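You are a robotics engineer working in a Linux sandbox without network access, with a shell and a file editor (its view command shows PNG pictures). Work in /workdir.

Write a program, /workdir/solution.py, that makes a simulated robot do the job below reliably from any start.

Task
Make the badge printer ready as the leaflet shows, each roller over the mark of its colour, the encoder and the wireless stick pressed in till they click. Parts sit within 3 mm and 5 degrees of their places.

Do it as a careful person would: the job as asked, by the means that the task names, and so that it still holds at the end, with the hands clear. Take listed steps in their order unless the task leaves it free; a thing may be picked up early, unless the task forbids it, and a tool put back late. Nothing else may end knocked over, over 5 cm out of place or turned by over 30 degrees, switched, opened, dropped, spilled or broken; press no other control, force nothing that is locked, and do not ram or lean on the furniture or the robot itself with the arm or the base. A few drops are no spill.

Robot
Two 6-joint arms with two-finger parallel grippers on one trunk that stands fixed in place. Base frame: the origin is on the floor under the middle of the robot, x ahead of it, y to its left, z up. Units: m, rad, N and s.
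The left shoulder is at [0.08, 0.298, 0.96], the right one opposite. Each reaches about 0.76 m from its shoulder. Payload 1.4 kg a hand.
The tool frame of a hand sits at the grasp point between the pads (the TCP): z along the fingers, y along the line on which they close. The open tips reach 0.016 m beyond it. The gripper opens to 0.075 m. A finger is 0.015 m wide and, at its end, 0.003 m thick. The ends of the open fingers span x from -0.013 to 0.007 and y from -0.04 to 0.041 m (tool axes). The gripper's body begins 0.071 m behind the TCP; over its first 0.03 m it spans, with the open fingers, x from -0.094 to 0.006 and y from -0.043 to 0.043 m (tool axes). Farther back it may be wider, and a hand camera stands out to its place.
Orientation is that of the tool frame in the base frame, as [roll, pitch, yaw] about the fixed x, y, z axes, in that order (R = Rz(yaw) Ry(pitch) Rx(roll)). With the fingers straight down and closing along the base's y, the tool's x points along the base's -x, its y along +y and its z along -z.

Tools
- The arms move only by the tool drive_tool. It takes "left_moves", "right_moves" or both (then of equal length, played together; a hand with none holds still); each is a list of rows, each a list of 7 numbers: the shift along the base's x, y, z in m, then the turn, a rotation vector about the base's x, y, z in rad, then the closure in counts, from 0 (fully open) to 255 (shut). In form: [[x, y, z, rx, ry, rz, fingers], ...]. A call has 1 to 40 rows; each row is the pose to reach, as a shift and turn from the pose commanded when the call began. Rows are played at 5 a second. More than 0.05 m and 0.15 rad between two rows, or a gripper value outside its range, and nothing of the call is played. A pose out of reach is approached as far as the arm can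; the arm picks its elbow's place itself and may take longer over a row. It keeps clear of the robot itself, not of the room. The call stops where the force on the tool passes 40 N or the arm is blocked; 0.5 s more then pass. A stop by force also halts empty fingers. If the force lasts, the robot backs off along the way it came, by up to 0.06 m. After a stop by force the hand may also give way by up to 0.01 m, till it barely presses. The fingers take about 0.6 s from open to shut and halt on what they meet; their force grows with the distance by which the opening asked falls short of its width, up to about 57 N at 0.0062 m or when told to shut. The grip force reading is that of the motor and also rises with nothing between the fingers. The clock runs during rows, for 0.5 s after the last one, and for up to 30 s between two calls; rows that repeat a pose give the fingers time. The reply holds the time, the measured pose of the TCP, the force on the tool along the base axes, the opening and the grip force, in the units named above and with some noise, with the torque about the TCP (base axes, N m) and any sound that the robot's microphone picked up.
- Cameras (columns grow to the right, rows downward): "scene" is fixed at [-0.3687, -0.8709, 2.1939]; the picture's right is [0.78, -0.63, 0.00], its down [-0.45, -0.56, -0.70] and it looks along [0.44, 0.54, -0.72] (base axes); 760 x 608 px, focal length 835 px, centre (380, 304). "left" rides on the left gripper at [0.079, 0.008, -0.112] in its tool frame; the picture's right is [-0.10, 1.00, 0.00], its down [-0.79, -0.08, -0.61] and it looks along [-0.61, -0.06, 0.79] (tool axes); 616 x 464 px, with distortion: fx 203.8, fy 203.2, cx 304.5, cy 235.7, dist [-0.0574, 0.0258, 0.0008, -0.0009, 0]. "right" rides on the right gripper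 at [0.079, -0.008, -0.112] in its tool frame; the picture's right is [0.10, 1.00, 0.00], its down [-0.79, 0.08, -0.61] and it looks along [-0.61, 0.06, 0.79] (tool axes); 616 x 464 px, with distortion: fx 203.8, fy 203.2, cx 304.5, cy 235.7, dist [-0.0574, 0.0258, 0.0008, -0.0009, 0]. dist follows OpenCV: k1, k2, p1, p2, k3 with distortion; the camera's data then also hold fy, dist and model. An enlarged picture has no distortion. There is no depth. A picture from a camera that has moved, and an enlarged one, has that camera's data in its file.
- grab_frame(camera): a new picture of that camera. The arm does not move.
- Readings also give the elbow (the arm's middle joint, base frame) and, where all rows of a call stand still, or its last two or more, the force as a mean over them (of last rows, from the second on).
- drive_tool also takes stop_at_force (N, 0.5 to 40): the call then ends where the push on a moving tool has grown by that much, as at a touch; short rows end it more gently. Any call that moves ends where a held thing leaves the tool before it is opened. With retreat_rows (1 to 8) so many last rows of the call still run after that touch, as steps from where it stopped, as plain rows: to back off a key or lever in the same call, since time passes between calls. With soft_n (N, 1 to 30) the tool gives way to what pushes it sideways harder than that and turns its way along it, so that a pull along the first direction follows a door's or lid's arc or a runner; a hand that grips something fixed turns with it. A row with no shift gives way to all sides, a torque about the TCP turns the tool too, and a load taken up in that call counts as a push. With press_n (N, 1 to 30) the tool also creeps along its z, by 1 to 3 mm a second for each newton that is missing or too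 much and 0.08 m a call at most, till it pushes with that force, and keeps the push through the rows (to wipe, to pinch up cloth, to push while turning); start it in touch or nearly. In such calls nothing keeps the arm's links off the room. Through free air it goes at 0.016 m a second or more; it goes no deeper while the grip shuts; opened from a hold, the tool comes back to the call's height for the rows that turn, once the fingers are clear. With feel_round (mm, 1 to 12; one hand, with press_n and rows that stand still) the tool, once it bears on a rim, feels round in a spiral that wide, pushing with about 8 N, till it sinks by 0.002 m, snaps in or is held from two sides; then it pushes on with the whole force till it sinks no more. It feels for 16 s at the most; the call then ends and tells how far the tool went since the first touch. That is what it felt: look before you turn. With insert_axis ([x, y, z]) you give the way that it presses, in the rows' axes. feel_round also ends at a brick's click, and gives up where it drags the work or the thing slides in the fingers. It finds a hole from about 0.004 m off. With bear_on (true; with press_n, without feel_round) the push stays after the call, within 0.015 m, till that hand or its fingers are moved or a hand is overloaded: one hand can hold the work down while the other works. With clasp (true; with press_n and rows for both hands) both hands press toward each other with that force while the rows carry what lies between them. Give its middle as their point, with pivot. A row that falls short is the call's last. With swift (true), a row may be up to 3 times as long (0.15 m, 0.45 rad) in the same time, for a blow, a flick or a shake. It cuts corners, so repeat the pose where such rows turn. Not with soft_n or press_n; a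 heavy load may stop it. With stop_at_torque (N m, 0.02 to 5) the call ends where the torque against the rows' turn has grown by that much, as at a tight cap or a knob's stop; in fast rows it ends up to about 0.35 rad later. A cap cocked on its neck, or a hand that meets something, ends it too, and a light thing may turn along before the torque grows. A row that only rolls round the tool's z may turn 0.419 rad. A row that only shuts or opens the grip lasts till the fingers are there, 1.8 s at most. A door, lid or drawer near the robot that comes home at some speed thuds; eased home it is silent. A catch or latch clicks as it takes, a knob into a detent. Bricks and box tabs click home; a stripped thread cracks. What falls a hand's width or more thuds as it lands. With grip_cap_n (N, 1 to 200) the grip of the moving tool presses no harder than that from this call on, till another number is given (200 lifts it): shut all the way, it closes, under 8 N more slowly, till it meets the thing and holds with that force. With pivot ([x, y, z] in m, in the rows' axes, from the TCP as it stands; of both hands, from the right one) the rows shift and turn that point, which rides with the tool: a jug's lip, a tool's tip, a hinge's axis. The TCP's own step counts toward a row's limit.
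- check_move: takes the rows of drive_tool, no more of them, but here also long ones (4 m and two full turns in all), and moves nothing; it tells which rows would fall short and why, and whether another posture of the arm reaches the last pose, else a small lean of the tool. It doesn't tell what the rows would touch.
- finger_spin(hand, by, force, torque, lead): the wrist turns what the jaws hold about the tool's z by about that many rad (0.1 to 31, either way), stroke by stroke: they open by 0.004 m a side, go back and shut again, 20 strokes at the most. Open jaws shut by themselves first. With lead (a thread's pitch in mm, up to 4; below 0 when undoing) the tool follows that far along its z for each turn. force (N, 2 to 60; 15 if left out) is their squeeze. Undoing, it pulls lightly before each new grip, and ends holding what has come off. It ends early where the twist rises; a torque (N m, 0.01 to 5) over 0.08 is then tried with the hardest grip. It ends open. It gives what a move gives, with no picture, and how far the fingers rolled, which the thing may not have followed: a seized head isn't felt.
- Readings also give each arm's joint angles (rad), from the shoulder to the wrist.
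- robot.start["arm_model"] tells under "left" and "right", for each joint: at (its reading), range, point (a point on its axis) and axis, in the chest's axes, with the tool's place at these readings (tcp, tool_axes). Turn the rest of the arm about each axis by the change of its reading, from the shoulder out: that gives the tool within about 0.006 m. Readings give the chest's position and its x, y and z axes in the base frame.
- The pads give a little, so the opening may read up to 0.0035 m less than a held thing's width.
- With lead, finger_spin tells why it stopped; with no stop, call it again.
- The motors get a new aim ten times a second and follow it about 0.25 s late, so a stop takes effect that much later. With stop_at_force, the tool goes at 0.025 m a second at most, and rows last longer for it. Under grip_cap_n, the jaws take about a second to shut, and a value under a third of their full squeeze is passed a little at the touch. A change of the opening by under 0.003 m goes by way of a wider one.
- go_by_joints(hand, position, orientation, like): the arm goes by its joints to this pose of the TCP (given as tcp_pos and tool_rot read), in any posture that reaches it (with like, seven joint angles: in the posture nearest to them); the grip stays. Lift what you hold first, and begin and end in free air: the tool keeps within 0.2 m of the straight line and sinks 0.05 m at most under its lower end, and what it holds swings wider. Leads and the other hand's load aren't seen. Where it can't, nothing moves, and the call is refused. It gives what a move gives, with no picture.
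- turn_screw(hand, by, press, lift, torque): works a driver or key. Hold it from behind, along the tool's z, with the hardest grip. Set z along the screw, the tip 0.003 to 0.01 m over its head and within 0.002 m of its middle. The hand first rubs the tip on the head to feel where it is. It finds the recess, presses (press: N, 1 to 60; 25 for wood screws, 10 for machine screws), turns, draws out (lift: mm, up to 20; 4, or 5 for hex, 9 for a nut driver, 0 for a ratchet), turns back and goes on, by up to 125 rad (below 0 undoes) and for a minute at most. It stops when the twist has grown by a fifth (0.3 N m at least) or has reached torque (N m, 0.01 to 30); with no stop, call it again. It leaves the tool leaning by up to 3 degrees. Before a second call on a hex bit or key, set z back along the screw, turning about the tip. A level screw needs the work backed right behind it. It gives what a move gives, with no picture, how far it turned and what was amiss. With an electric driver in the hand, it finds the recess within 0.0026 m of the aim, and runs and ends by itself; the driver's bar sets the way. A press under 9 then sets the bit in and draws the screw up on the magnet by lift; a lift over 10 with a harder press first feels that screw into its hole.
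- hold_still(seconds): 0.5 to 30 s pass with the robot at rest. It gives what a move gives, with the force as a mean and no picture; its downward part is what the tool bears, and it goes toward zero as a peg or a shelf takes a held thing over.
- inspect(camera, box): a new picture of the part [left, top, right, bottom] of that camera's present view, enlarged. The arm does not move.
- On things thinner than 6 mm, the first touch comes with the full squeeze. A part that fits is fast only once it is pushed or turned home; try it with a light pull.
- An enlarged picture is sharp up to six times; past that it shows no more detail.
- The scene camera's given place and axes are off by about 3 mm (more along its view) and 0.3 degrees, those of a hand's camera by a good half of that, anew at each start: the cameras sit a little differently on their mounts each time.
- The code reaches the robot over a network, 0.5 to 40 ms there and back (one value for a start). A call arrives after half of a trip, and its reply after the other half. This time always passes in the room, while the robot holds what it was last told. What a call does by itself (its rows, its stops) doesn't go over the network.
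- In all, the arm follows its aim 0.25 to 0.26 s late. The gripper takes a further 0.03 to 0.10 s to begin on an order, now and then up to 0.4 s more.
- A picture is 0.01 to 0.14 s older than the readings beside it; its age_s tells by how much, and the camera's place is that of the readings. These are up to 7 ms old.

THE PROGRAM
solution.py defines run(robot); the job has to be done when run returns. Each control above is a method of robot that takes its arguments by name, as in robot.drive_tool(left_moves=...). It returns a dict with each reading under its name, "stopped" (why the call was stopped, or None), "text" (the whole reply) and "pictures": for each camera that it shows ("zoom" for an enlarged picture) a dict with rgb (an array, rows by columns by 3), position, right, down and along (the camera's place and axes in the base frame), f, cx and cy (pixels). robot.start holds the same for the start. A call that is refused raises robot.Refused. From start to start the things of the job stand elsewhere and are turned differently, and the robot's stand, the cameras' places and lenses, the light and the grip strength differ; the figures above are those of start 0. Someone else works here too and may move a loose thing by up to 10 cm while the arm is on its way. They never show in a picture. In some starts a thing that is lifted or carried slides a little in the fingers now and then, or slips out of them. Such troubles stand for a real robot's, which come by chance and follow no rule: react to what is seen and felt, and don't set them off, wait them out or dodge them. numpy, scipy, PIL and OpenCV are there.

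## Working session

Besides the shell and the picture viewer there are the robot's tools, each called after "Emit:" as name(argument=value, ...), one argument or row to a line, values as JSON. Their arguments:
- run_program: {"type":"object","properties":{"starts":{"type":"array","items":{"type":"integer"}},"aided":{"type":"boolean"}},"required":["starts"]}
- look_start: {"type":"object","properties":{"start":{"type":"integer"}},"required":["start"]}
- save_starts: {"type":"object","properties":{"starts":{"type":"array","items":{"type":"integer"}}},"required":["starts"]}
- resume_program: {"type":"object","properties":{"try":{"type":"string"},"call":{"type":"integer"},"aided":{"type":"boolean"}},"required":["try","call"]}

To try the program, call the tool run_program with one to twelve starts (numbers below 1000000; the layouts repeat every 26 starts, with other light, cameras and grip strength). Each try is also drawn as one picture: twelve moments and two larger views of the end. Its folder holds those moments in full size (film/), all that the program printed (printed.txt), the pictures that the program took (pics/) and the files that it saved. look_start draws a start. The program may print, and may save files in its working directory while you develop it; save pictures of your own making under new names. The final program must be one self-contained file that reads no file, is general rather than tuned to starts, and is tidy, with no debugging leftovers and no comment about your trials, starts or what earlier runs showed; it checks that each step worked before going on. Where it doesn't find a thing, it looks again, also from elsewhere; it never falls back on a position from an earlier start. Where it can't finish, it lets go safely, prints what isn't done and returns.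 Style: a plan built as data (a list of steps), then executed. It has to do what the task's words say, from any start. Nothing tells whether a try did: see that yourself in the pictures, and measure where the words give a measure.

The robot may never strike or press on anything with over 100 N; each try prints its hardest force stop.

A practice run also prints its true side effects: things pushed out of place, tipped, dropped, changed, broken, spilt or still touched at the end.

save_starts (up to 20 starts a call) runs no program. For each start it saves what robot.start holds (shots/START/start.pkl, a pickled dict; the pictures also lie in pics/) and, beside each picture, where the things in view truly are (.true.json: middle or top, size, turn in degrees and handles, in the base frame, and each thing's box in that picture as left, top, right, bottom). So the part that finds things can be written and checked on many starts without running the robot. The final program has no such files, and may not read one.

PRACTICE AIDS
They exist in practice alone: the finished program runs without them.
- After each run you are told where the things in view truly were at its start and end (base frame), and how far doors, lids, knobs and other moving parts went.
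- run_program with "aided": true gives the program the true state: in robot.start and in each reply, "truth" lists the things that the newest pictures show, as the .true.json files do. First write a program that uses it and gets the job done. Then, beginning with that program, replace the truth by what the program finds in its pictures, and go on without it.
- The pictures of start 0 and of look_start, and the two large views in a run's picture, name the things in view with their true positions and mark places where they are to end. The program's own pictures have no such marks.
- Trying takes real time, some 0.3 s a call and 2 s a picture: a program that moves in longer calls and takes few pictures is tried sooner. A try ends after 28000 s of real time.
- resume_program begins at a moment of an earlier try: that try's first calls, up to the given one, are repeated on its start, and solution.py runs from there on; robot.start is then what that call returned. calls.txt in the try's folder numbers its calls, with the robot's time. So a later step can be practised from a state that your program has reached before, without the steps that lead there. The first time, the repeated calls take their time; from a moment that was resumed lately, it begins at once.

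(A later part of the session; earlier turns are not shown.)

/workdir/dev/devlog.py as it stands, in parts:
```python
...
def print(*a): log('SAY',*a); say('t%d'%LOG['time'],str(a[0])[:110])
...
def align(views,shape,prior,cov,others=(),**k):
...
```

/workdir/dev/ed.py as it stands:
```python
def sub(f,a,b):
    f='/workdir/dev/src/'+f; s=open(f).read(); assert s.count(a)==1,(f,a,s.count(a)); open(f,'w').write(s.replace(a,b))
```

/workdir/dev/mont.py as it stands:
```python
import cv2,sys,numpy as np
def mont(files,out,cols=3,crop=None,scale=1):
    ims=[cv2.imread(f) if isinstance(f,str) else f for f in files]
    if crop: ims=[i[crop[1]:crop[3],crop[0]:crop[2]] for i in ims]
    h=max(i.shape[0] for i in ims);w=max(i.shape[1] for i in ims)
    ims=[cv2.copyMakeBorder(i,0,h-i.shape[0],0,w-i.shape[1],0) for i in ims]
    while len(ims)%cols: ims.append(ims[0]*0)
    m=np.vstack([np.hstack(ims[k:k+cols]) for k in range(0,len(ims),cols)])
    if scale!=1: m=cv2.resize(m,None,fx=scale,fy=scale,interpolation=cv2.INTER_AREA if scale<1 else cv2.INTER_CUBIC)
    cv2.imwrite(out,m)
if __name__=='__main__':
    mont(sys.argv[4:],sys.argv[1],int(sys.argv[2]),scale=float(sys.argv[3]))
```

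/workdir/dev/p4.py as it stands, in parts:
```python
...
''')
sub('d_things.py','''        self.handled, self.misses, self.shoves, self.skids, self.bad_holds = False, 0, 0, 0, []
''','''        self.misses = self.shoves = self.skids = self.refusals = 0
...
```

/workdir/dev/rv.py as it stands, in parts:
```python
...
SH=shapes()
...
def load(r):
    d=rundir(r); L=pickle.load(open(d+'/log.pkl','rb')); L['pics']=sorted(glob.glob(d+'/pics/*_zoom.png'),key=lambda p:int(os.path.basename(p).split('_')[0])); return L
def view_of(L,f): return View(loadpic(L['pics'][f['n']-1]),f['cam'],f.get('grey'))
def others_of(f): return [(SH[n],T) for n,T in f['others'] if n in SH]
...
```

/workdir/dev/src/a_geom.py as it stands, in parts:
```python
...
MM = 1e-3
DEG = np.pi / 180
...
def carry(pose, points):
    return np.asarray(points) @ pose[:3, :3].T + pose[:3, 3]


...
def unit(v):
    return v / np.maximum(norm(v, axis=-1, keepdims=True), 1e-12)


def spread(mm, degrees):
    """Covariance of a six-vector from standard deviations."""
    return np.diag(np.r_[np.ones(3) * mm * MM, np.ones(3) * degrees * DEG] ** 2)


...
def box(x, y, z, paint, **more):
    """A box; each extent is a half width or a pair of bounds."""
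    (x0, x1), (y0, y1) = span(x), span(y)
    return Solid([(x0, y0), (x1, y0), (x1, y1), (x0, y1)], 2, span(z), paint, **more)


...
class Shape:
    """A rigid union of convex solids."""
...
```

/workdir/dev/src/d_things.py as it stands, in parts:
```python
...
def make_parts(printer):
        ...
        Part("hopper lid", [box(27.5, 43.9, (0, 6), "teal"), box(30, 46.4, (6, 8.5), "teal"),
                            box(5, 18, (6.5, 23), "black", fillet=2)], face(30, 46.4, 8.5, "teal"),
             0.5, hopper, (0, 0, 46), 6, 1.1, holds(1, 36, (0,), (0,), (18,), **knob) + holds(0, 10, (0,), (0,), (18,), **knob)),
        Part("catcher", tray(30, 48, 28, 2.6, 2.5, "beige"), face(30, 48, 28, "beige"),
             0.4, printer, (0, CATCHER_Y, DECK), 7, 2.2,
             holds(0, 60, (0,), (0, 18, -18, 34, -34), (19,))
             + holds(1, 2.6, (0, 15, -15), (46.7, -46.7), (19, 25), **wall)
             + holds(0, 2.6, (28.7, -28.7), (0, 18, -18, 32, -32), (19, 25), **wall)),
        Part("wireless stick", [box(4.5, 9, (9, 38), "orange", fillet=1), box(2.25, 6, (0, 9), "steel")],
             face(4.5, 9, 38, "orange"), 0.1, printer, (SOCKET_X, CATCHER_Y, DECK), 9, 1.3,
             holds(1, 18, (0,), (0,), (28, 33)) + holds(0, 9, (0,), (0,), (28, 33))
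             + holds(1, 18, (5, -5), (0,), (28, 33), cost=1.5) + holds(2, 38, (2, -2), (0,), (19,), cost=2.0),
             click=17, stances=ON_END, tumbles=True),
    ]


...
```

```bash
cd /workdir/dev; cat bundle.py | head -80; cat lib.py | head -40
```

```text
from lib import *
def bundle(builder,p,sets,free=None,iters=6,reaches=(9,7,5,4,4,4,4,4,4,4),sd=3.0,verbose=True):
    """sets: list of dict(views, pose, prior, cov, others)"""
    p=dict(p); free=free or list(p)
    for it in range(iters):
        built={}
        for arg in set(s.get('arg',()) for s in sets):
            sh=builder(p,*arg); dE=[]
            for k in free:
                q=dict(p); q[k]+=1e-4; e=builder(q,*arg).edges
                if e.shape!=sh.edges.shape: q[k]-=2e-4; e=2*sh.edges-builder(q,*arg).edges
                d=(e-sh.edges)/1e-4; dE.append((d[:,:3]+d[:,3:6])/2)
            built[arg]=sh,np.stack(dE,-1)
        reach=reaches[min(it,len(reaches)-1)]; data=[]
        for s in sets:
            sh,dE=built[s.get('arg',())]
            st=[Strokes(v,sh,s['pose'],s.get('others',())) for v in s['views']]
            st=[x for x in st if len(x.at)]
            if not st: continue
            J=np.concatenate([x.slopes for x in st]); w=np.concatenate([x.weight for x in st])
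            pl,sg=np.concatenate([x.edges(reach) for x in st],1)
            G=np.einsum('nk,nkp->np',J[:,:3],dE[np.concatenate([x.piece for x in st])])
            data.append([s,J,G,w,pl,sg,np.zeros(6)])
        dp=np.zeros(len(free))
        for width in np.geomspace(reach/3,0.8,5):
            H=np.eye(len(free))/sd**2*4; b=np.zeros(len(free)); keep=[];tot=0;cnt=0
            for s,J,G,w,pl,sg,x in data:
                miss=pl-(J@x+G@dp)[:,None]; L=sg*np.exp(-.5*(miss/width)**2); T=L.sum(1)+.12
                a=w*L.sum(1)/T/width**2; y=w*(L*pl).sum(1)/T/width**2
                Pi=inv(s['cov']+spread(.01,.002))*4
                A=(J.T*a)@J+Pi; B=(J.T*a)@G; c=J.T@y+Pi@offset(s['pose'],s['prior'])
                Ai=inv(A); H+=(G.T*a)@G-B.T@Ai@B; b+=G.T@y-B.T@Ai@c; keep.append((Ai,B,c))
                tot+=np.minimum(L.sum(1),1)@w;cnt+=w.sum()
            dp=np.linalg.solve(H,b)
            for d,(Ai,B,c) in zip(data,keep): d[6]=Ai@(c-B@dp)
        for d in data: d[0]['pose']=d[0]['pose']@nudge(d[6])
        for k,v in zip(free,dp): p[k]+=v
        if verbose: print('it',it,'quality %.3f'%(tot/cnt),'max step %.2f'%np.abs(dp).max(),flush=True)
    sig=np.sqrt(np.diag(inv(H)))
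    print(', '.join(f'{k}={p[k]:.2f}'+('?' if s>0.15 else '') for k,s in zip(free,sig)))
    return p
def rectify(v,T,o,ex,ey,w,h,k=4):
    U,V=np.meshgrid(np.arange(w*k)/k,np.arange(h*k)/k)
    X=(np.array(o)+U[...,None]*ex+V[...,None]*ey)*MM
    uv=v.project(carry(T,X))[0].astype(np.float32)
    return cv2.remap(v.rgb[...,::-1].copy(),uv,None,cv2.INTER_CUBIC)
import glob,json,pickle,os,sys,time
_d=os.path.dirname(os.path.abspath(__file__))
for _f in sorted(glob.glob(_d+'/src/*.py')): exec(compile(open(_f).read(),_f,'exec'))
from mont import mont
np.set_printoptions(precision=2,suppress=True,linewidth=170)
def loadpic(path):
    p=json.load(open(path[:-4]+'.json')); p['rgb']=cv2.imread(path)[...,::-1].copy(); return p
def draw(view,items,others=(),k=1,gain=1.0,col=None):
    im=np.clip(view.rgb[...,::-1]*gain,0,255).astype(np.uint8)
    im=cv2.resize(im,None,fx=k,fy=k,interpolation=cv2.INTER_CUBIC)
    for i,(sh,T) in enumerate(items):
        s=Strokes(view,sh,T,[x for j,x in enumerate(items) if j!=i]+list(others))
        for a,t,l in zip(s.at,s.tangent,s.length):
            p=((a-t*l*.25+.5)*k-.5)*16;q=((a+t*l*.25+.5)*k-.5)*16
            cv2.line(im,tuple(int(x) for x in p),tuple(int(x) for x in q),col or [(0,255,0),(255,0,255),(0,255,255),(255,255,0)][i%4],1,cv2.LINE_AA,4)
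    return im
```

```bash
cd /workdir/dev; cat > t76.py <<'E'
from rv import *
sets=[]
for d in sorted(glob.glob('/workdir/runs/03[6-9]*')):
    try: L=load(os.path.basename(d))
    except Exception as e: continue
    fs=[f for f in L['fits'] if f['name']=='wireless stick' and f['who']=='fit_held']
    if len(fs)<3: continue
    sets.append((os.path.basename(d),view_of(L,fs[0]),fs[0],fs[2]))
def stick(r=1,plug=9,pw=6,pt=2.25,w=9,t=4.5,top=38): return Shape([box(t,w,(plug,top),'orange',fillet=r),box(pt,pw,(0,plug),'steel')])
def test(**k):
    sh=stick(**k); out=[]
    for n,v,f,g in sets:
        a=align([v],sh,f['prior'],f['cov'],others_of(f)); b=align([v],sh,g['prior'],g['cov'],others_of(g),start=g['pose'])
        mid=lambda T: carry(T,(0,0,.024)); ray=unit(mid(f['prior'])-v.pose[:3,3])
        out.append((a.quality,b.quality,(mid(b.pose)-mid(f['prior']))@ray/MM))
    out=np.array(out); print(k,out.mean(0).round(3),'sd',out[:,2].std().round(1),flush=True); return out
if __name__=='__main__':
    print(test()[:,2])
    for r in (.5,1.5,2,2.5): test(r=r)
    for plug in (8,10,11): test(plug=plug)
    for w in (8.6,8.8): test(w=w)
    for pw in (5.7,6.3): test(pw=pw)
    for pt in (2,2.5): test(pt=pt)
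    for t in (4,4.25): test(t=t)
E
timeout 550 python t76.py
```

```text
{} [0.39 0.59 5.7 ] sd 2.1
[2.03 6.72 3.8  5.69 6.2  7.9  6.62 6.44 3.84 6.25 6.82 3.43 0.74 6.91 5.55 8.9  6.1  8.6 ]
{'r': 0.5} [0.36 0.42 4.51] sd 2.6
{'r': 1.5} [0.49 0.61 3.05] sd 1.3
{'r': 2} [0.52 0.58 0.79] sd 1.0
{'r': 2.5} [ 0.46  0.5  -0.05] sd 3.4
{'plug': 8} [0.37 0.54 5.86] sd 3.3
{'plug': 10} [0.44 0.49 0.35] sd 2.0
{'plug': 11} [0.39 0.45 1.53] sd 4.3
{'w': 8.6} [0.41 0.45 2.86] sd 2.0
{'w': 8.8} [0.42 0.5  4.6 ] sd 2.2
{'pw': 5.7} [0.39 0.57 6.42] sd 2.7
{'pw': 6.3} [0.41 0.58 5.57] sd 2.4
{'pt': 2} [0.42 0.57 6.17] sd 2.8
{'pt': 2.5} [0.42 0.6  5.15] sd 2.1
{'t': 4} [0.5  0.52 1.64] sd 1.9
{'t': 4.25} [0.49 0.6  3.99] sd 1.7
```

```bash
cd /workdir/dev; cat > t77.py <<'E'
from t76 import *
for r in (1.7,1.8,1.9,2.0,2.1):
    for plug,pt,pw in ((9,2.25,6),(9.3,2.25,6),(8.7,2.25,6),(9,2.4,6),(9,2.25,6.15)): test(r=r,plug=plug,pt=pt,pw=pw)
E
cat > t78.py <<'E'
from rv import *
rows={}
for d in sorted(glob.glob('/workdir/runs/03[6-9]*')):
    try: L=load(os.path.basename(d))
    except Exception as e: continue
    fs=[f for f in L['fits'] if f['who']=='fit_held']
    for i in range(0,len(fs)-2):
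        f,g=fs[i],fs[i+2]
        if f['n']==g['n'] and abs(np.sqrt(f['cov'][4,4])-2*DEG)<.85*DEG and np.sqrt(f['cov'][0,0])>.00075 and np.sqrt(np.diag(f['cov'])[3:]).max()<2.1*DEG and g['q']>.3:
            m=SH[f['name']].middle; ray=unit(carry(f['prior'],m)-f['cam'][:3,3])
            rows.setdefault(f['name'],[]).append((f['q'],g['q'],(carry(g['pose'],m)-carry(f['prior'],m))@ray/MM))
for k,v in rows.items():
    v=np.array(v); print(k,len(v),np.median(v,0),np.sort(v[:,2]).round(1))
E
(timeout 550 python t77.py > o1.txt & timeout 500 python t78.py > o2.txt; wait); cat o1.txt o2.txt
```

```text
{'r': 1.7, 'plug': 9, 'pt': 2.25, 'pw': 6} [0.53 0.6  2.1 ] sd 1.1
{'r': 1.7, 'plug': 9.3, 'pt': 2.25, 'pw': 6} [0.49 0.55 0.69] sd 1.4
{'r': 1.7, 'plug': 8.7, 'pt': 2.25, 'pw': 6} [0.46 0.61 3.48] sd 1.2
{'r': 1.7, 'plug': 9, 'pt': 2.4, 'pw': 6} [0.51 0.59 1.85] sd 1.3
{'r': 1.7, 'plug': 9, 'pt': 2.25, 'pw': 6.15} [0.51 0.59 2.04] sd 1.1
{'r': 1.8, 'plug': 9, 'pt': 2.25, 'pw': 6} [0.54 0.61 1.48] sd 0.8
{'r': 1.8, 'plug': 9.3, 'pt': 2.25, 'pw': 6} [ 0.48  0.53 -0.01] sd 1.3
{'r': 1.8, 'plug': 8.7, 'pt': 2.25, 'pw': 6} [0.49 0.62 3.  ] sd 0.9
{'r': 1.8, 'plug': 9, 'pt': 2.4, 'pw': 6} [0.52 0.58 1.46] sd 1.2
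{'r': 1.8, 'plug': 9, 'pt': 2.25, 'pw': 6.15} [0.51 0.57 1.61] sd 1.0
{'r': 1.9, 'plug': 9, 'pt': 2.25, 'pw': 6} [0.53 0.59 1.11] sd 1.1
{'r': 1.9, 'plug': 9.3, 'pt': 2.25, 'pw': 6} [ 0.47  0.49 -0.39] sd 1.2
{'r': 1.9, 'plug': 8.7, 'pt': 2.25, 'pw': 6} [0.5  0.61 2.6 ] sd 0.8
{'r': 1.9, 'plug': 9, 'pt': 2.4, 'pw': 6} [0.53 0.57 1.01] sd 1.3
{'r': 1.9, 'plug': 9, 'pt': 2.25, 'pw': 6.15} [0.51 0.56 1.03] sd 1.0
{'r': 2.0, 'plug': 9, 'pt': 2.25, 'pw': 6} [0.52 0.58 0.79] sd 1.0
{'r': 2.0, 'plug': 9.3, 'pt': 2.25, 'pw': 6} [ 0.46  0.48 -0.66] sd 1.3
{'r': 2.0, 'plug': 8.7, 'pt': 2.25, 'pw': 6} [0.53 0.62 2.06] sd 0.7
{'r': 2.0, 'plug': 9, 'pt': 2.4, 'pw': 6} [0.51 0.55 0.73] sd 1.7
{'r': 2.0, 'plug': 9, 'pt': 2.25, 'pw': 6.15} [0.5  0.54 0.51] sd 1.1
{'r': 2.1, 'plug': 9, 'pt': 2.25, 'pw': 6} [0.51 0.55 0.32] sd 1.2
{'r': 2.1, 'plug': 9.3, 'pt': 2.25, 'pw': 6} [ 0.44  0.47 -0.15] sd 2.3
{'r': 2.1, 'plug': 8.7, 'pt': 2.25, 'pw': 6} [0.53 0.61 1.45] sd 0.7
{'r': 2.1, 'plug': 9, 'pt': 2.4, 'pw': 6} [0.48 0.52 0.09] sd 1.7
{'r': 2.1, 'plug': 9, 'pt': 2.25, 'pw': 6.15} [0.48 0.5  0.17] sd 1.2
feed roller 20 [0.49 0.49 0.74] [-2.3 -1.3 -0.8 -0.6 -0.3 -0.2 -0.2  0.2  0.4  0.5  1.   1.1  1.2  1.3  1.4  1.5  2.7  2.7  4.3  6.4]
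cleaning roller 22 [ 0.58  0.58 -0.51] [-2.5 -2.2 -2.1 -2.  -1.7 -1.7 -1.3 -1.  -0.8 -0.8 -0.5 -0.5 -0.4 -0.3 -0.2 -0.   0.2  0.2  0.3  0.4  0.7  2.6]
encoder 22 [0.5  0.54 0.9 ] [-10.   -2.   -0.4  -0.4  -0.4  -0.    0.2   0.2   0.2   0.4   0.7   1.1   1.1   1.1   1.3   1.4   1.4   1.5   2.6   3.1   3.1   4.9]
ribbon cassette 21 [ 0.45  0.45 -0.29] [-1.1 -0.9 -0.9 -0.7 -0.6 -0.5 -0.5 -0.4 -0.4 -0.3 -0.3 -0.2 -0.   0.4  0.5  0.6  0.8  1.2  1.2  2.3  3.5]
hood 23 [ 0.68  0.68 -0.04] [-1.3 -1.3 -1.1 -0.9 -0.8 -0.7 -0.4 -0.2 -0.2 -0.1 -0.1 -0.  -0.   0.   0.   0.1  0.2  0.2  0.5  0.5  0.5  0.7  1.4]
hopper 20 [0.68 0.67 0.26] [-1.1 -0.6 -0.6 -0.6 -0.4 -0.4 -0.3 -0.1  0.   0.2  0.3  0.3  0.5  0.5  0.5  0.8  0.8  0.9  1.1  1.7]
card stack 26 [0.63 0.65 0.71] [-2.3 -0.4 -0.3 -0.2  0.1  0.1  0.2  0.2  0.3  0.3  0.3  0.4  0.7  0.7  0.8  0.8  1.1  1.3  1.7  2.   2.2  2.4  3.3  3.3  7.   8.6]
card weight 20 [0.57 0.56 0.39] [-3.4 -3.3 -1.7 -1.6 -1.  -0.3 -0.3 -0.1 -0.1  0.2  0.6  0.6  1.1  1.1  1.2  1.6  2.2  2.8  3.9  4. ]
hopper lid 18 [0.66 0.66 0.85] [-1.  -0.8 -0.   0.2  0.2  0.4  0.5  0.8  0.8  0.9  1.4  1.5  1.6  1.7  1.8  2.4  2.7  3.4]
catcher 32 [0.54 0.53 0.45] [-2.  -1.  -0.8 -0.6 -0.2 -0.2 -0.2 -0.1 -0.1 -0.  -0.   0.1  0.3  0.3  0.4  0.5  0.5  0.5  0.5  0.5  0.5  0.6  0.6  0.8  0.8  0.8  1.5  1.7  1.7  1.9  2.6  7. ]
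wireless stick 18 [0.37 0.56 5.8 ] [0.4 1.7 3.1 3.6 3.6 4.7 5.1 5.7 5.8 5.8 5.9 5.9 6.8 7.  7.6 7.6 7.6 8.4]
```

```bash
cd /workdir/runs/039_start137; awk '/PLAN ribbon/{f=1} /PLAN hood/{f=0} f' log.txt | grep -a "PLAN\|RELEASE\|cassette\|fingers" | cut -c1-200 | head -70; cd ../039_start193;  grep -a "SHOVE\|SAY\|!!" log.txt | cut -c1-250; grep -a -B14 -A12 "stopped in row" log.txt | cut -c1-180 | head -60
```

```text
PLAN ribbon cassette left cost4.2 w29 gap 47 tilt50d q[-15  38 102  30 -52 -71] -> tilt50d q[-38  59  44  39 -30 -27] to [588.9 -90.0 828.2]  c164 3.6s
    pic60 ribbon cassette q0.52 n152 d[6.5 -3.4 -1.4 -0.4 -0.8 -0.8] sd[2.0 2.4 1.5 0.4 0.4 0.4]
    pic60 ribbon cassette q0.55 n160 d[6.8 -3.6 -1.5 -0.6 -0.9 -1.0] sd[4.1 4.3 3.9 0.7 0.7 0.7]
    pic61 ribbon cassette q0.61 n113 d[0.0 0.0 0.0 -0.0 -0.1 -0.0] sd[0.3 0.2 0.2 0.2 0.1 0.2]
    pic62 ribbon cassette q0.58 n156 d[0.5 -0.6 0.1 0.1 -0.3 -0.3] sd[1.0 0.9 0.8 0.2 0.2 0.2]
  fingers 0.0 -> 29.5
    pic63 ribbon cassette q0.76 n176 d[-0.5 0.4 0.6 0.2 1.1 -0.1] sd[1.9 0.9 1.8 1.2 2.0 1.2]
    pic63 ribbon cassette q0.76 n176 d[-0.5 0.4 0.6 0.2 1.1 -0.1] sd[4.6 0.9 4.1 1.2 7.0 1.2]
    pic63 ribbon cassette q0.76 n177 d[-0.5 0.4 0.6 0.2 1.1 -0.1] sd[9.0 2.1 8.3 5.0 12.0 5.0]
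RELEASE cost3.8 gap38 dropNone at[586.4 195.7 0.0] wanted [588.9 -90.0 -1.9]
    pic65 ribbon cassette q0.74 n169 d[-0.1 -0.0 -0.2 -0.0 0.3 -0.0] sd[0.4 0.2 0.4 0.3 0.5 0.3]
    pic65 ribbon cassette q0.74 n169 d[0.1 -0.1 -0.2 -0.1 0.3 -0.1] sd[4.6 0.9 4.1 1.2 7.0 1.2]
    pic65 ribbon cassette q0.74 n169 d[0.1 -0.1 -0.2 -0.1 0.3 -0.2] sd[8.9 2.1 8.3 5.0 12.0 5.0]
  fingers 38.5 -> 38.5
    pic66 ribbon cassette q0.51 n132 d[0.5 0.4 -3.4 -0.3 -0.1 -0.7] sd[4.8 4.8 1.1 0.3 0.3 4.0]
    pic66 ribbon cassette q0.52 n134 d[0.8 0.2 -3.5 -0.5 -0.2 -1.0] sd[6.0 6.0 3.7 0.7 0.7 4.1]
PLAN ribbon cassette left cost4.1 w29 gap 47 tilt50d q[-6 46 95 -6 -8 -6] -> tilt50d q[-38  58  45  37 -30 -27] to [589.1 -89.6 828.4]  c184 2.2s
    pic67 ribbon cassette q0.54 n167 d[-0.7 0.2 -1.1 0.0 0.3 0.1] sd[1.0 1.9 1.0 0.2 0.2 0.3]
    pic67 ribbon cassette q0.54 n167 d[-0.7 0.2 -1.1 0.0 0.3 0.2] sd[3.8 4.1 3.7 0.6 0.6 0.7]
    pic68 ribbon cassette q0.53 n97 d[0.2 0.0 -0.0 -0.1 -0.1 0.1] sd[0.3 0.2 0.2 0.1 0.1 0.2]
    pic68 ribbon cassette q0.56 n104 d[1.1 0.0 -0.7 -0.2 -0.3 0.1] sd[3.7 3.6 3.5 0.6 0.6 0.6]
    pic69 ribbon cassette q0.50 n135 d[0.2 -0.8 -0.5 -0.0 0.0 -0.3] sd[0.7 1.1 0.7 0.2 0.2 0.2]
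    pic69 ribbon cassette q0.57 n151 d[1.6 -0.5 -1.0 0.0 -0.1 -0.0] sd[3.7 3.7 3.6 0.6 0.6 0.6]
  fingers 0.0 -> 29.7
    pic70 ribbon cassette q0.62 n144 d[-0.2 0.3 0.8 0.4 0.1 0.2] sd[1.9 0.9 1.8 1.2 2.0 1.2]
    pic70 ribbon cassette q0.62 n144 d[-0.2 0.3 0.8 0.4 0.1 0.3] sd[4.6 0.9 4.1 1.2 7.0 1.2]
    pic70 ribbon cassette q0.62 n144 d[-0.2 0.3 0.8 0.4 0.0 0.3] sd[9.0 2.1 8.3 5.0 12.0 5.0]
RELEASE cost3.8 gap38 dropNone at[586.4 195.7 0.0] wanted [589.1 -89.6 -2.1]
    pic72 ribbon cassette q0.63 n148 d[0.0 -0.1 -0.1 -0.0 0.1 -0.0] sd[0.4 0.2 0.4 0.3 0.5 0.3]
    pic72 ribbon cassette q0.65 n153 d[0.7 -0.3 -0.3 -0.2 0.0 -0.7] sd[4.6 0.9 4.1 1.2 7.0 1.2]
    pic72 ribbon cassette q0.65 n153 d[0.7 -0.4 -0.3 -0.2 0.0 -0.7] sd[8.9 2.0 8.3 5.0 12.0 5.0]
  fingers 38.7 -> 38.7
    pic73 ribbon cassette q0.52 n133 d[0.3 1.6 -3.2 -0.3 -0.2 -0.3] sd[4.9 4.9 1.4 0.5 0.5 4.0]
    pic73 ribbon cassette q0.52 n133 d[0.4 1.6 -3.2 -0.3 -0.3 -0.3] sd[6.1 6.0 3.8 0.8 0.8 4.1]
PLAN ribbon cassette left cost4.1 w29 gap 47 tilt50d q[-6 46 95 -6 -8 -6] -> tilt50d q[-38  58  46  37 -30 -27] to [589.0 -89.8 828.5]  c201 2.2s
    pic74 ribbon cassette q0.51 n155 d[-0.6 1.5 -1.2 0.2 0.3 0.3] sd[1.0 1.9 1.0 0.2 0.2 0.3]
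    pic74 ribbon cassette q0.51 n156 d[-0.7 1.6 -1.2 0.3 0.3 0.5] sd[3.8 4.1 3.7 0.6 0.6 0.7]
    pic75 ribbon cassette q0.52 n98 d[0.1 0.0 -0.0 -0.1 -0.0 0.1] sd[0.3 0.2 0.2 0.1 0.1 0.2]
    pic75 ribbon cassette q0.53 n100 d[0.3 -0.0 -0.1 -0.2 -0.1 0.0] sd[3.7 3.6 3.5 0.6 0.6 0.6]
    pic76 ribbon cassette q0.53 n141 d[0.3 -0.9 -0.1 0.0 0.1 -0.2] sd[0.8 1.2 0.7 0.2 0.2 0.2]
    pic76 ribbon cassette q0.56 n149 d[1.2 -0.5 -0.5 0.3 0.0 0.3] sd[3.7 3.7 3.6 0.6 0.6 0.6]
  fingers 0.0 -> 29.7
    pic77 ribbon cassette q0.65 n154 d[-0.9 -0.0 0.9 0.3 0.2 -0.3] sd[1.9 0.9 1.8 1.2 2.0 1.2]
    pic77 ribbon cassette q0.64 n152 d[-1.1 0.1 1.0 0.3 0.2 -0.1] sd[4.6 0.9 4.1 1.2 7.0 1.2]
    pic77 ribbon cassette q0.64 n150 d[-1.1 0.0 1.0 0.4 0.2 -0.1] sd[9.0 2.1 8.3 5.0 12.0 5.0]
RELEASE cost3.8 gap38 dropNone at[586.4 195.7 0.0] wanted [589.0 -89.8 -2.1]
    pic79 ribbon cassette q0.62 n145 d[-0.1 -0.0 -0.1 -0.1 0.1 -0.0] sd[0.4 0.2 0.4 0.3 0.5 0.3]
    pic79 ribbon cassette q0.61 n144 d[-0.2 0.0 -0.1 -0.1 0.2 0.0] sd[4.6 0.9 4.1 1.2 7.0 1.2]
    pic79 ribbon cassette q0.61 n144 d[-0.2 0.0 -0.1 -0.1 0.2 0.1] sd[8.9 2.0 8.3 5.0 12.0 5.0]
  fingers 38.7 -> 38.7
    pic80 ribbon cassette q0.52 n138 d[-0.5 0.4 -2.9 -0.2 -0.3 -1.1] sd[4.9 4.9 1.4 0.5 0.5 4.0]
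    pic80 ribbon cassette q0.52 n138 d[-0.5 0.4 -2.9 -0.2 -0.3 -1.1] sd[6.1 6.0 3.8 0.8 0.8 4.1]
PLAN ribbon cassette left cost4.1 w29 gap 47 tilt50d q[-6 46 95 -7 -8 -6] -> tilt50d q[-38  58  46  37 -30 -27] to [589.0 -89.9 828.6]  c218 2.1s
    pic81 ribbon cassette q0.52 n162 d[-0.8 0.2 -0.8 0.2 0.3 0.4] sd[1.0 1.9 1.0 0.2 0.2 0.3]
    pic81 ribbon cassette q0.53 n166 d[-0.9 0.3 -0.7 0.3 0.3 0.5] sd[3.8 4.1 3.7 0.6 0.6 0.7]
    pic82 ribbon cassette q0.52 n96 d[0.2 0.0 -0.1 -0.1 -0.0 0.1] sd[0.3 0.2 0.2 0.1 0.1 0.2]
    pic82 ribbon cassette q0.57 n106 d[1.2 0.1 -0.8 -0.0 -0.1 0.2] sd[3.7 3.6 3.5 0.6 0.6 0.6]
    pic83 ribbon cassette q0.53 n143 d[0.1 -0.6 -0.2 0.1 0.0 -0.3] sd[0.8 1.2 0.7 0.2 0.2 0.2]
    pic83 ribbon cassette q0.54 n145 d[0.3 -0.8 -0.3 -0.0 0.1 -0.5] sd[3.7 3.7 3.6 0.6 0.6 0.6]
  fingers 0.0 -> 29.7
    pic84 ribbon cassette q0.62 n148 d[-1.1 -0.1 -1.0 0.1 0.8 -0.5] sd[1.9 0.9 1.8 1.2 2.0 1.2]
    pic84 ribbon cassette q0.62 n148 d[-1.1 -0.1 -1.0 0.1 0.8 -0.4] sd[4.6 0.9 4.1 1.2 7.0 1.2]
    pic84 ribbon cassette q0.63 n148 d[-1.1 -0.1 -1.0 0.1 0.8 -0.5] sd[9.0 2.1 8.3 5.0 12.0 5.0]
RELEASE cost1.3 gap38 drop0.003 at[589.0 -89.9 -2.1] wanted [589.0 -89.9 -2.1]
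    pic85 ribbon cassette q0.64 n118 d[0.0 0.0 0.1 0.2 -0.3 0.0] sd[0.4 0.2 0.4 0.3 0.5 0.3]
    pic85 ribbon cassette q0.75 n138 d[-1.3 0.5 0.4 0.5 -0.0 1.3] sd[4.7 0.9 4.1 1.2 7.0 1.2]
    pic85 ribbon cassette q0.76 n139 d[-1.5 0.6 0.4 0.5 -0.0 1.5] sd[9.1 2.2 8.3 5.0 12.0 5.0]
    pic86 ribbon cassette q0.67 n125 d[-0.0 -0.0 -0.0 -0.0 0.0 0.0] sd[0.4 0.2 0.4 0.3 0.5 0.3]
    pic86 ribbon cassette q0.67 n125 d[-0.3 0.1 0.0 0.0 0.1 0.3] sd[4.7 0.9 4.1 1.2 7.0 1.2]
    pic86 ribbon cassette q0.68 n126 d[-0.3 0.1 0.0 0.0 0.1 0.3] sd[9.0 2.1 8.3 5.0 12.0 5.0]
SHOVE encoder left top from [694.3 310.3 49.7] to [706.8 379.1 48.9] at [0.0 2.5 20.0] tilt36 [  -1.   70.   34.   53.  -27. -107.] c26 18s
SHOVED [699.1 313.8 49.6]
SHOVE encoder left top from [699.1 313.8 49.6] to [711.9 382.6 48.4] at [-6.0 0.0 20.0] tilt36 [  -1.   71.   33.   54.  -27. -107.] c49 21s
SHOVED [700.1 312.4 49.2]
SHOVE encoder left top from [700.1 312.4 49.2] to [713.4 381.1 48.0] at [-6.0 0.0 20.0] tilt36 [  -2.   70.   33.   54.  -28. -107.] c69 18s
   !! ['stopped in row 4 (left hand): the force on the tool passed its limit at 40 N (the readings are from after the stop); the commanded pose is now the measured one']
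SAY encoder: stopped in row 4 (left hand): the force on the tool passed its limit at 40 N (the readings are from after the stop); the commanded pose is now the measured one
SHOVE encoder left top from [699.3 312.8 49.6] to [711.9 381.6 48.8] at [0.0 2.5 20.0] tilt34 [  2.  69.  37.  47. -18. -91.] c74 17s
SHOVED [719.2 374.3 47.8]
SHOVE encoder left top from [719.2 374.3 47.8] to [697.8 441.0 48.3] at [0.0 -2.5 20.0] tilt44 [ 7. 75. 26. 39.  9. 41.] c94 4s
SHOVED [714.7 389.7 48.6]
SHOVE encoder left top from [714.7 389.7 48.6] to [692.7 455.6 51.9] at [8.5 -2.5 20.0] tilt40 [10. 75. 27. 45. 18. 90.] c113 4s
SHOVED [694.6 453.2 53.9]
   !! ['heard: snap']
   !! ['heard: snap']
SAY The printer is ready.
  l p28 dq[0.0 -3.2 -6.6 8.3 0.0 -0.0] miss[-0.2 -1.0 0.4 -0.6 0.1 -0.0] mm[2.3 -2.1 9.4] gap0.0 t216 c68 
    pic26 WIDE q0.45 n14 d[-0.8 -1.6 -0.4 0.0 0.1 -0.8] sd[13.4 13.5 1.4 0.3 0.3 12.0]
    pic26 WIDE q0.17 n4 d[-11.1 -10.7 -0.1 -0.0 0.0 8.5] sd[13.4 13.6 1.4 0.3 0.3 12.0]
    pic26 WIDE q0.04 n1 d[-17.8 11.2 -0.1 0.0 0.0 -2.2] sd[13.4 13.6 1.4 0.3 0.3 12.0]
    pic26 encoder q0.43 n14 d[-0.1 0.0 -0.4 0.0 0.1 0.0] sd[6.0 6.3 1.4 0.3 0.3 5.0]
    pic26 encoder q0.46 n15 d[0.5 0.3 -1.5 0.2 0.2 0.2] sd[7.1 7.3 3.8 0.7 0.7 5.1]
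SHOVED [700.1 312.4 49.2]
SHOVE encoder left top from [700.1 312.4 49.2] to [713.4 381.1 48.0] at [-6.0 0.0 20.0] tilt36 [  -2.   70.   33.   54.  -28. -107.] c69 18s
  l p28 dq[-3.1 0.7 12.1 -11.0 -12.4 -6.8] miss[-0.2 1.5 0.1 0.6 -0.6 -1.3] mm[-6.0 0.6 -17.3] gap0.0 t238 c70 
    pic27 printer q0.46 n86 d[3.2 -0.9 2.5 0.0 -0.2 0.0] sd[1.3 1.9 1.3 0.3 0.3 0.3]
    pic27 printer q0.46 n86 d[3.2 -0.9 2.6 0.1 -0.1 -0.0] sd[3.9 4.2 4.0 0.7 0.7 0.7]
    pic28 encoder q0.13 n10 d[-1.2 -0.5 -0.9 0.1 0.2 0.1] sd[1.8 1.6 0.6 0.2 0.2 0.9]
    pic28 encoder q0.52 n40 d[-1.4 4.4 -8.9 -0.0 0.4 0.8] sd[4.0 3.9 3.6 0.6 0.6 1.1]
    pic29 encoder q0.61 n12 d[0.0 0.1 -0.1 0.0 -0.0 -0.0] sd[0.5 0.3 0.4 0.3 0.3 0.3]
   !! ['stopped in row 4 (left hand): the force on the tool passed its limit at 40 N (the readings are from after the stop); the commanded pose is now the measured one']
SAY encoder: stopped in row 4 (left hand): the force on the tool passed its limit at 40 N (the readings are from after the stop); the commanded pose is now the measured one
SHOVE encoder left top from [699.3 312.8 49.6] to [711.9 381.6 48.8] at [0.0 2.5 20.0] tilt34 [  2.  69.  37.  47. -18. -91.] c74 17s
  l p8 dq[0.0 -1.6 -4.7 6.4 0.0 0.0] miss[0.0 -0.9 0.3 -0.3 0.1 -0.0] mm[1.8 -0.0 8.4] gap0.0 t259 c75 
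  l p28 dq[3.6 -1.0 8.4 -12.8 10.0 17.2] miss[0.2 2.3 -0.2 -0.5 -0.7 -1.0] mm[-2.9 4.1 -21.7] gap0.0 t265 c78 
    pic30 printer q0.44 n127 d[2.1 -0.2 2.6 -0.2 -0.4 -0.2] sd[1.5 2.2 1.3 0.3 0.3 0.4]
    pic30 printer q0.43 n120 d[1.6 0.2 4.4 0.3 0.2 0.0] sd[4.0 4.3 4.0 0.7 0.7 0.7]
    pic31 encoder q0.12 n9 d[-0.4 0.5 0.1 0.0 -0.0 -0.1] sd[1.3 1.2 0.5 0.2 0.2 0.4]
    pic31 encoder q0.46 n35 d[0.2 2.8 -5.6 0.5 -0.0 -0.1] sd[3.8 3.8 3.5 0.6 0.6 0.7]
    pic32 encoder q0.38 n8 d[0.0 0.1 -0.0 0.0 -0.0 0.0] sd[0.4 0.3 0.4 0.3 0.3 0.2]
    pic32 encoder q0.42 n8 d[0.9 0.4 -1.0 0.1 -0.1 0.0] sd[3.6 3.6 3.5 0.7 0.7 0.6]
  l p8 dq[-0.2 0.4 3.0 -5.2 0.5 1.3] miss[0.1 1.2 -0.2 -2.9 0.1 -0.2] mm[7.8 1.0 -4.8] gap0.0 t268 c82 
    pic33 encoder q0.21 n16 d[2.1 0.8 1.7 -0.1 -0.2 -0.0] sd[1.1 1.0 0.9 0.3 0.3 0.3]
    pic33 encoder q0.42 n32 d[2.8 -3.1 1.2 -0.2 -0.4 0.2] sd[3.7 3.7 3.6 0.7 0.7 0.7]
```

```bash
cd /workdir/dev; python - <<'E'
from ed import sub
sub('d_things.py','box(4.5, 9, (9, 38), "orange", fillet=1)','box(4.5, 9, (9, 38), "orange", fillet=2)')
E
cat > t79.py <<'E'
from rv import *
def collect(name,pat='03[6-9]*',most=40):
    sets=[]
    for d in sorted(glob.glob('/workdir/runs/'+pat)):
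        try: L=load(os.path.basename(d))
        except Exception as e: continue
        seen=set()
        for i,f in enumerate(L['fits']):
            if f['name']==name and f['who']=='observe' and f['n'] not in seen and f['q']>.2 and f['prior'][2,3]<.755 and f['prior'][2,2]>.9:
                seen.add(f['n']); v=view_of(L,f)
                if v.f>550: sets.append((os.path.basename(d),v,f,[g for g in L['fits'][i:i+3] if g['n']==f['n']]))
    return sets[::max(len(sets)//most,1)]
def test(sets,sh,label=''):
    out=[]
    for n,v,f,_ in sets:
        b=align([v],sh,f['prior'],f['cov']+spread(3.5,.6),others_of(f))
        m=sh.middle; ray=unit(carry(f['prior'],m)-v.pose[:3,3])
        out.append((b.quality,(carry(b.pose,m)-carry(f['prior'],m))@ray/MM))
    out=np.array(out); print(label,len(out),'q %.3f'%out[:,0].mean(),'depth med %.1f mean %.1f sd %.1f'%(np.median(out[:,1]),out[:,1].mean(),out[:,1].std()),flush=True); return out
if __name__=='__main__':
    S=collect('encoder')
    for r in (0,.3,.6,1,1.5,2): test(S,Shape([box(15,9,(0,20),'yellow',fillet=r)]),r)
    for n in ['ribbon cassette','hood','hopper','card stack','card weight','hopper lid','catcher']:
        test(collect(n,most=25),SH[n],n)
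E
timeout 580 python t79.py; timeout 100 python rv.py 039_start193 27 28 28r 31
```

```text
0 55 q 0.591 depth med 0.8 mean 1.3 sd 2.5
0.3 55 q 0.581 depth med -0.0 mean 0.7 sd 1.9
0.6 55 q 0.563 depth med -1.1 mean -0.4 sd 1.9
1 55 q 0.529 depth med -1.3 mean -1.0 sd 2.4
1.5 55 q 0.515 depth med -1.9 mean -2.0 sd 2.7
2 55 q 0.513 depth med -2.2 mean -2.8 sd 3.0
ribbon cassette 4 q 0.514 depth med 4.2 mean 4.1 sd 0.7Traceback (most recent call last):
  File "/workdir/dev/t79.py", line 24, in <module>
    test(collect(n,most=25),SH[n],n)
    ~~~~^^^^^^^^^^^^^^^^^^^^^^^^^^^^
  File "/workdir/dev/t79.py", line 19, in test
    out=np.array(out); print(label,len(out),'q %.3f'%out[:,0].mean(),'depth med %.1f mean %.1f sd %.1f'%(np.median(out[:,1]),out[:,1].mean(),out[:,1].std()),flush=True); return out
                                                     ~~~^^^^^
IndexError: too many indices for array: array is 1-dimensional, but 2 were indexed
```

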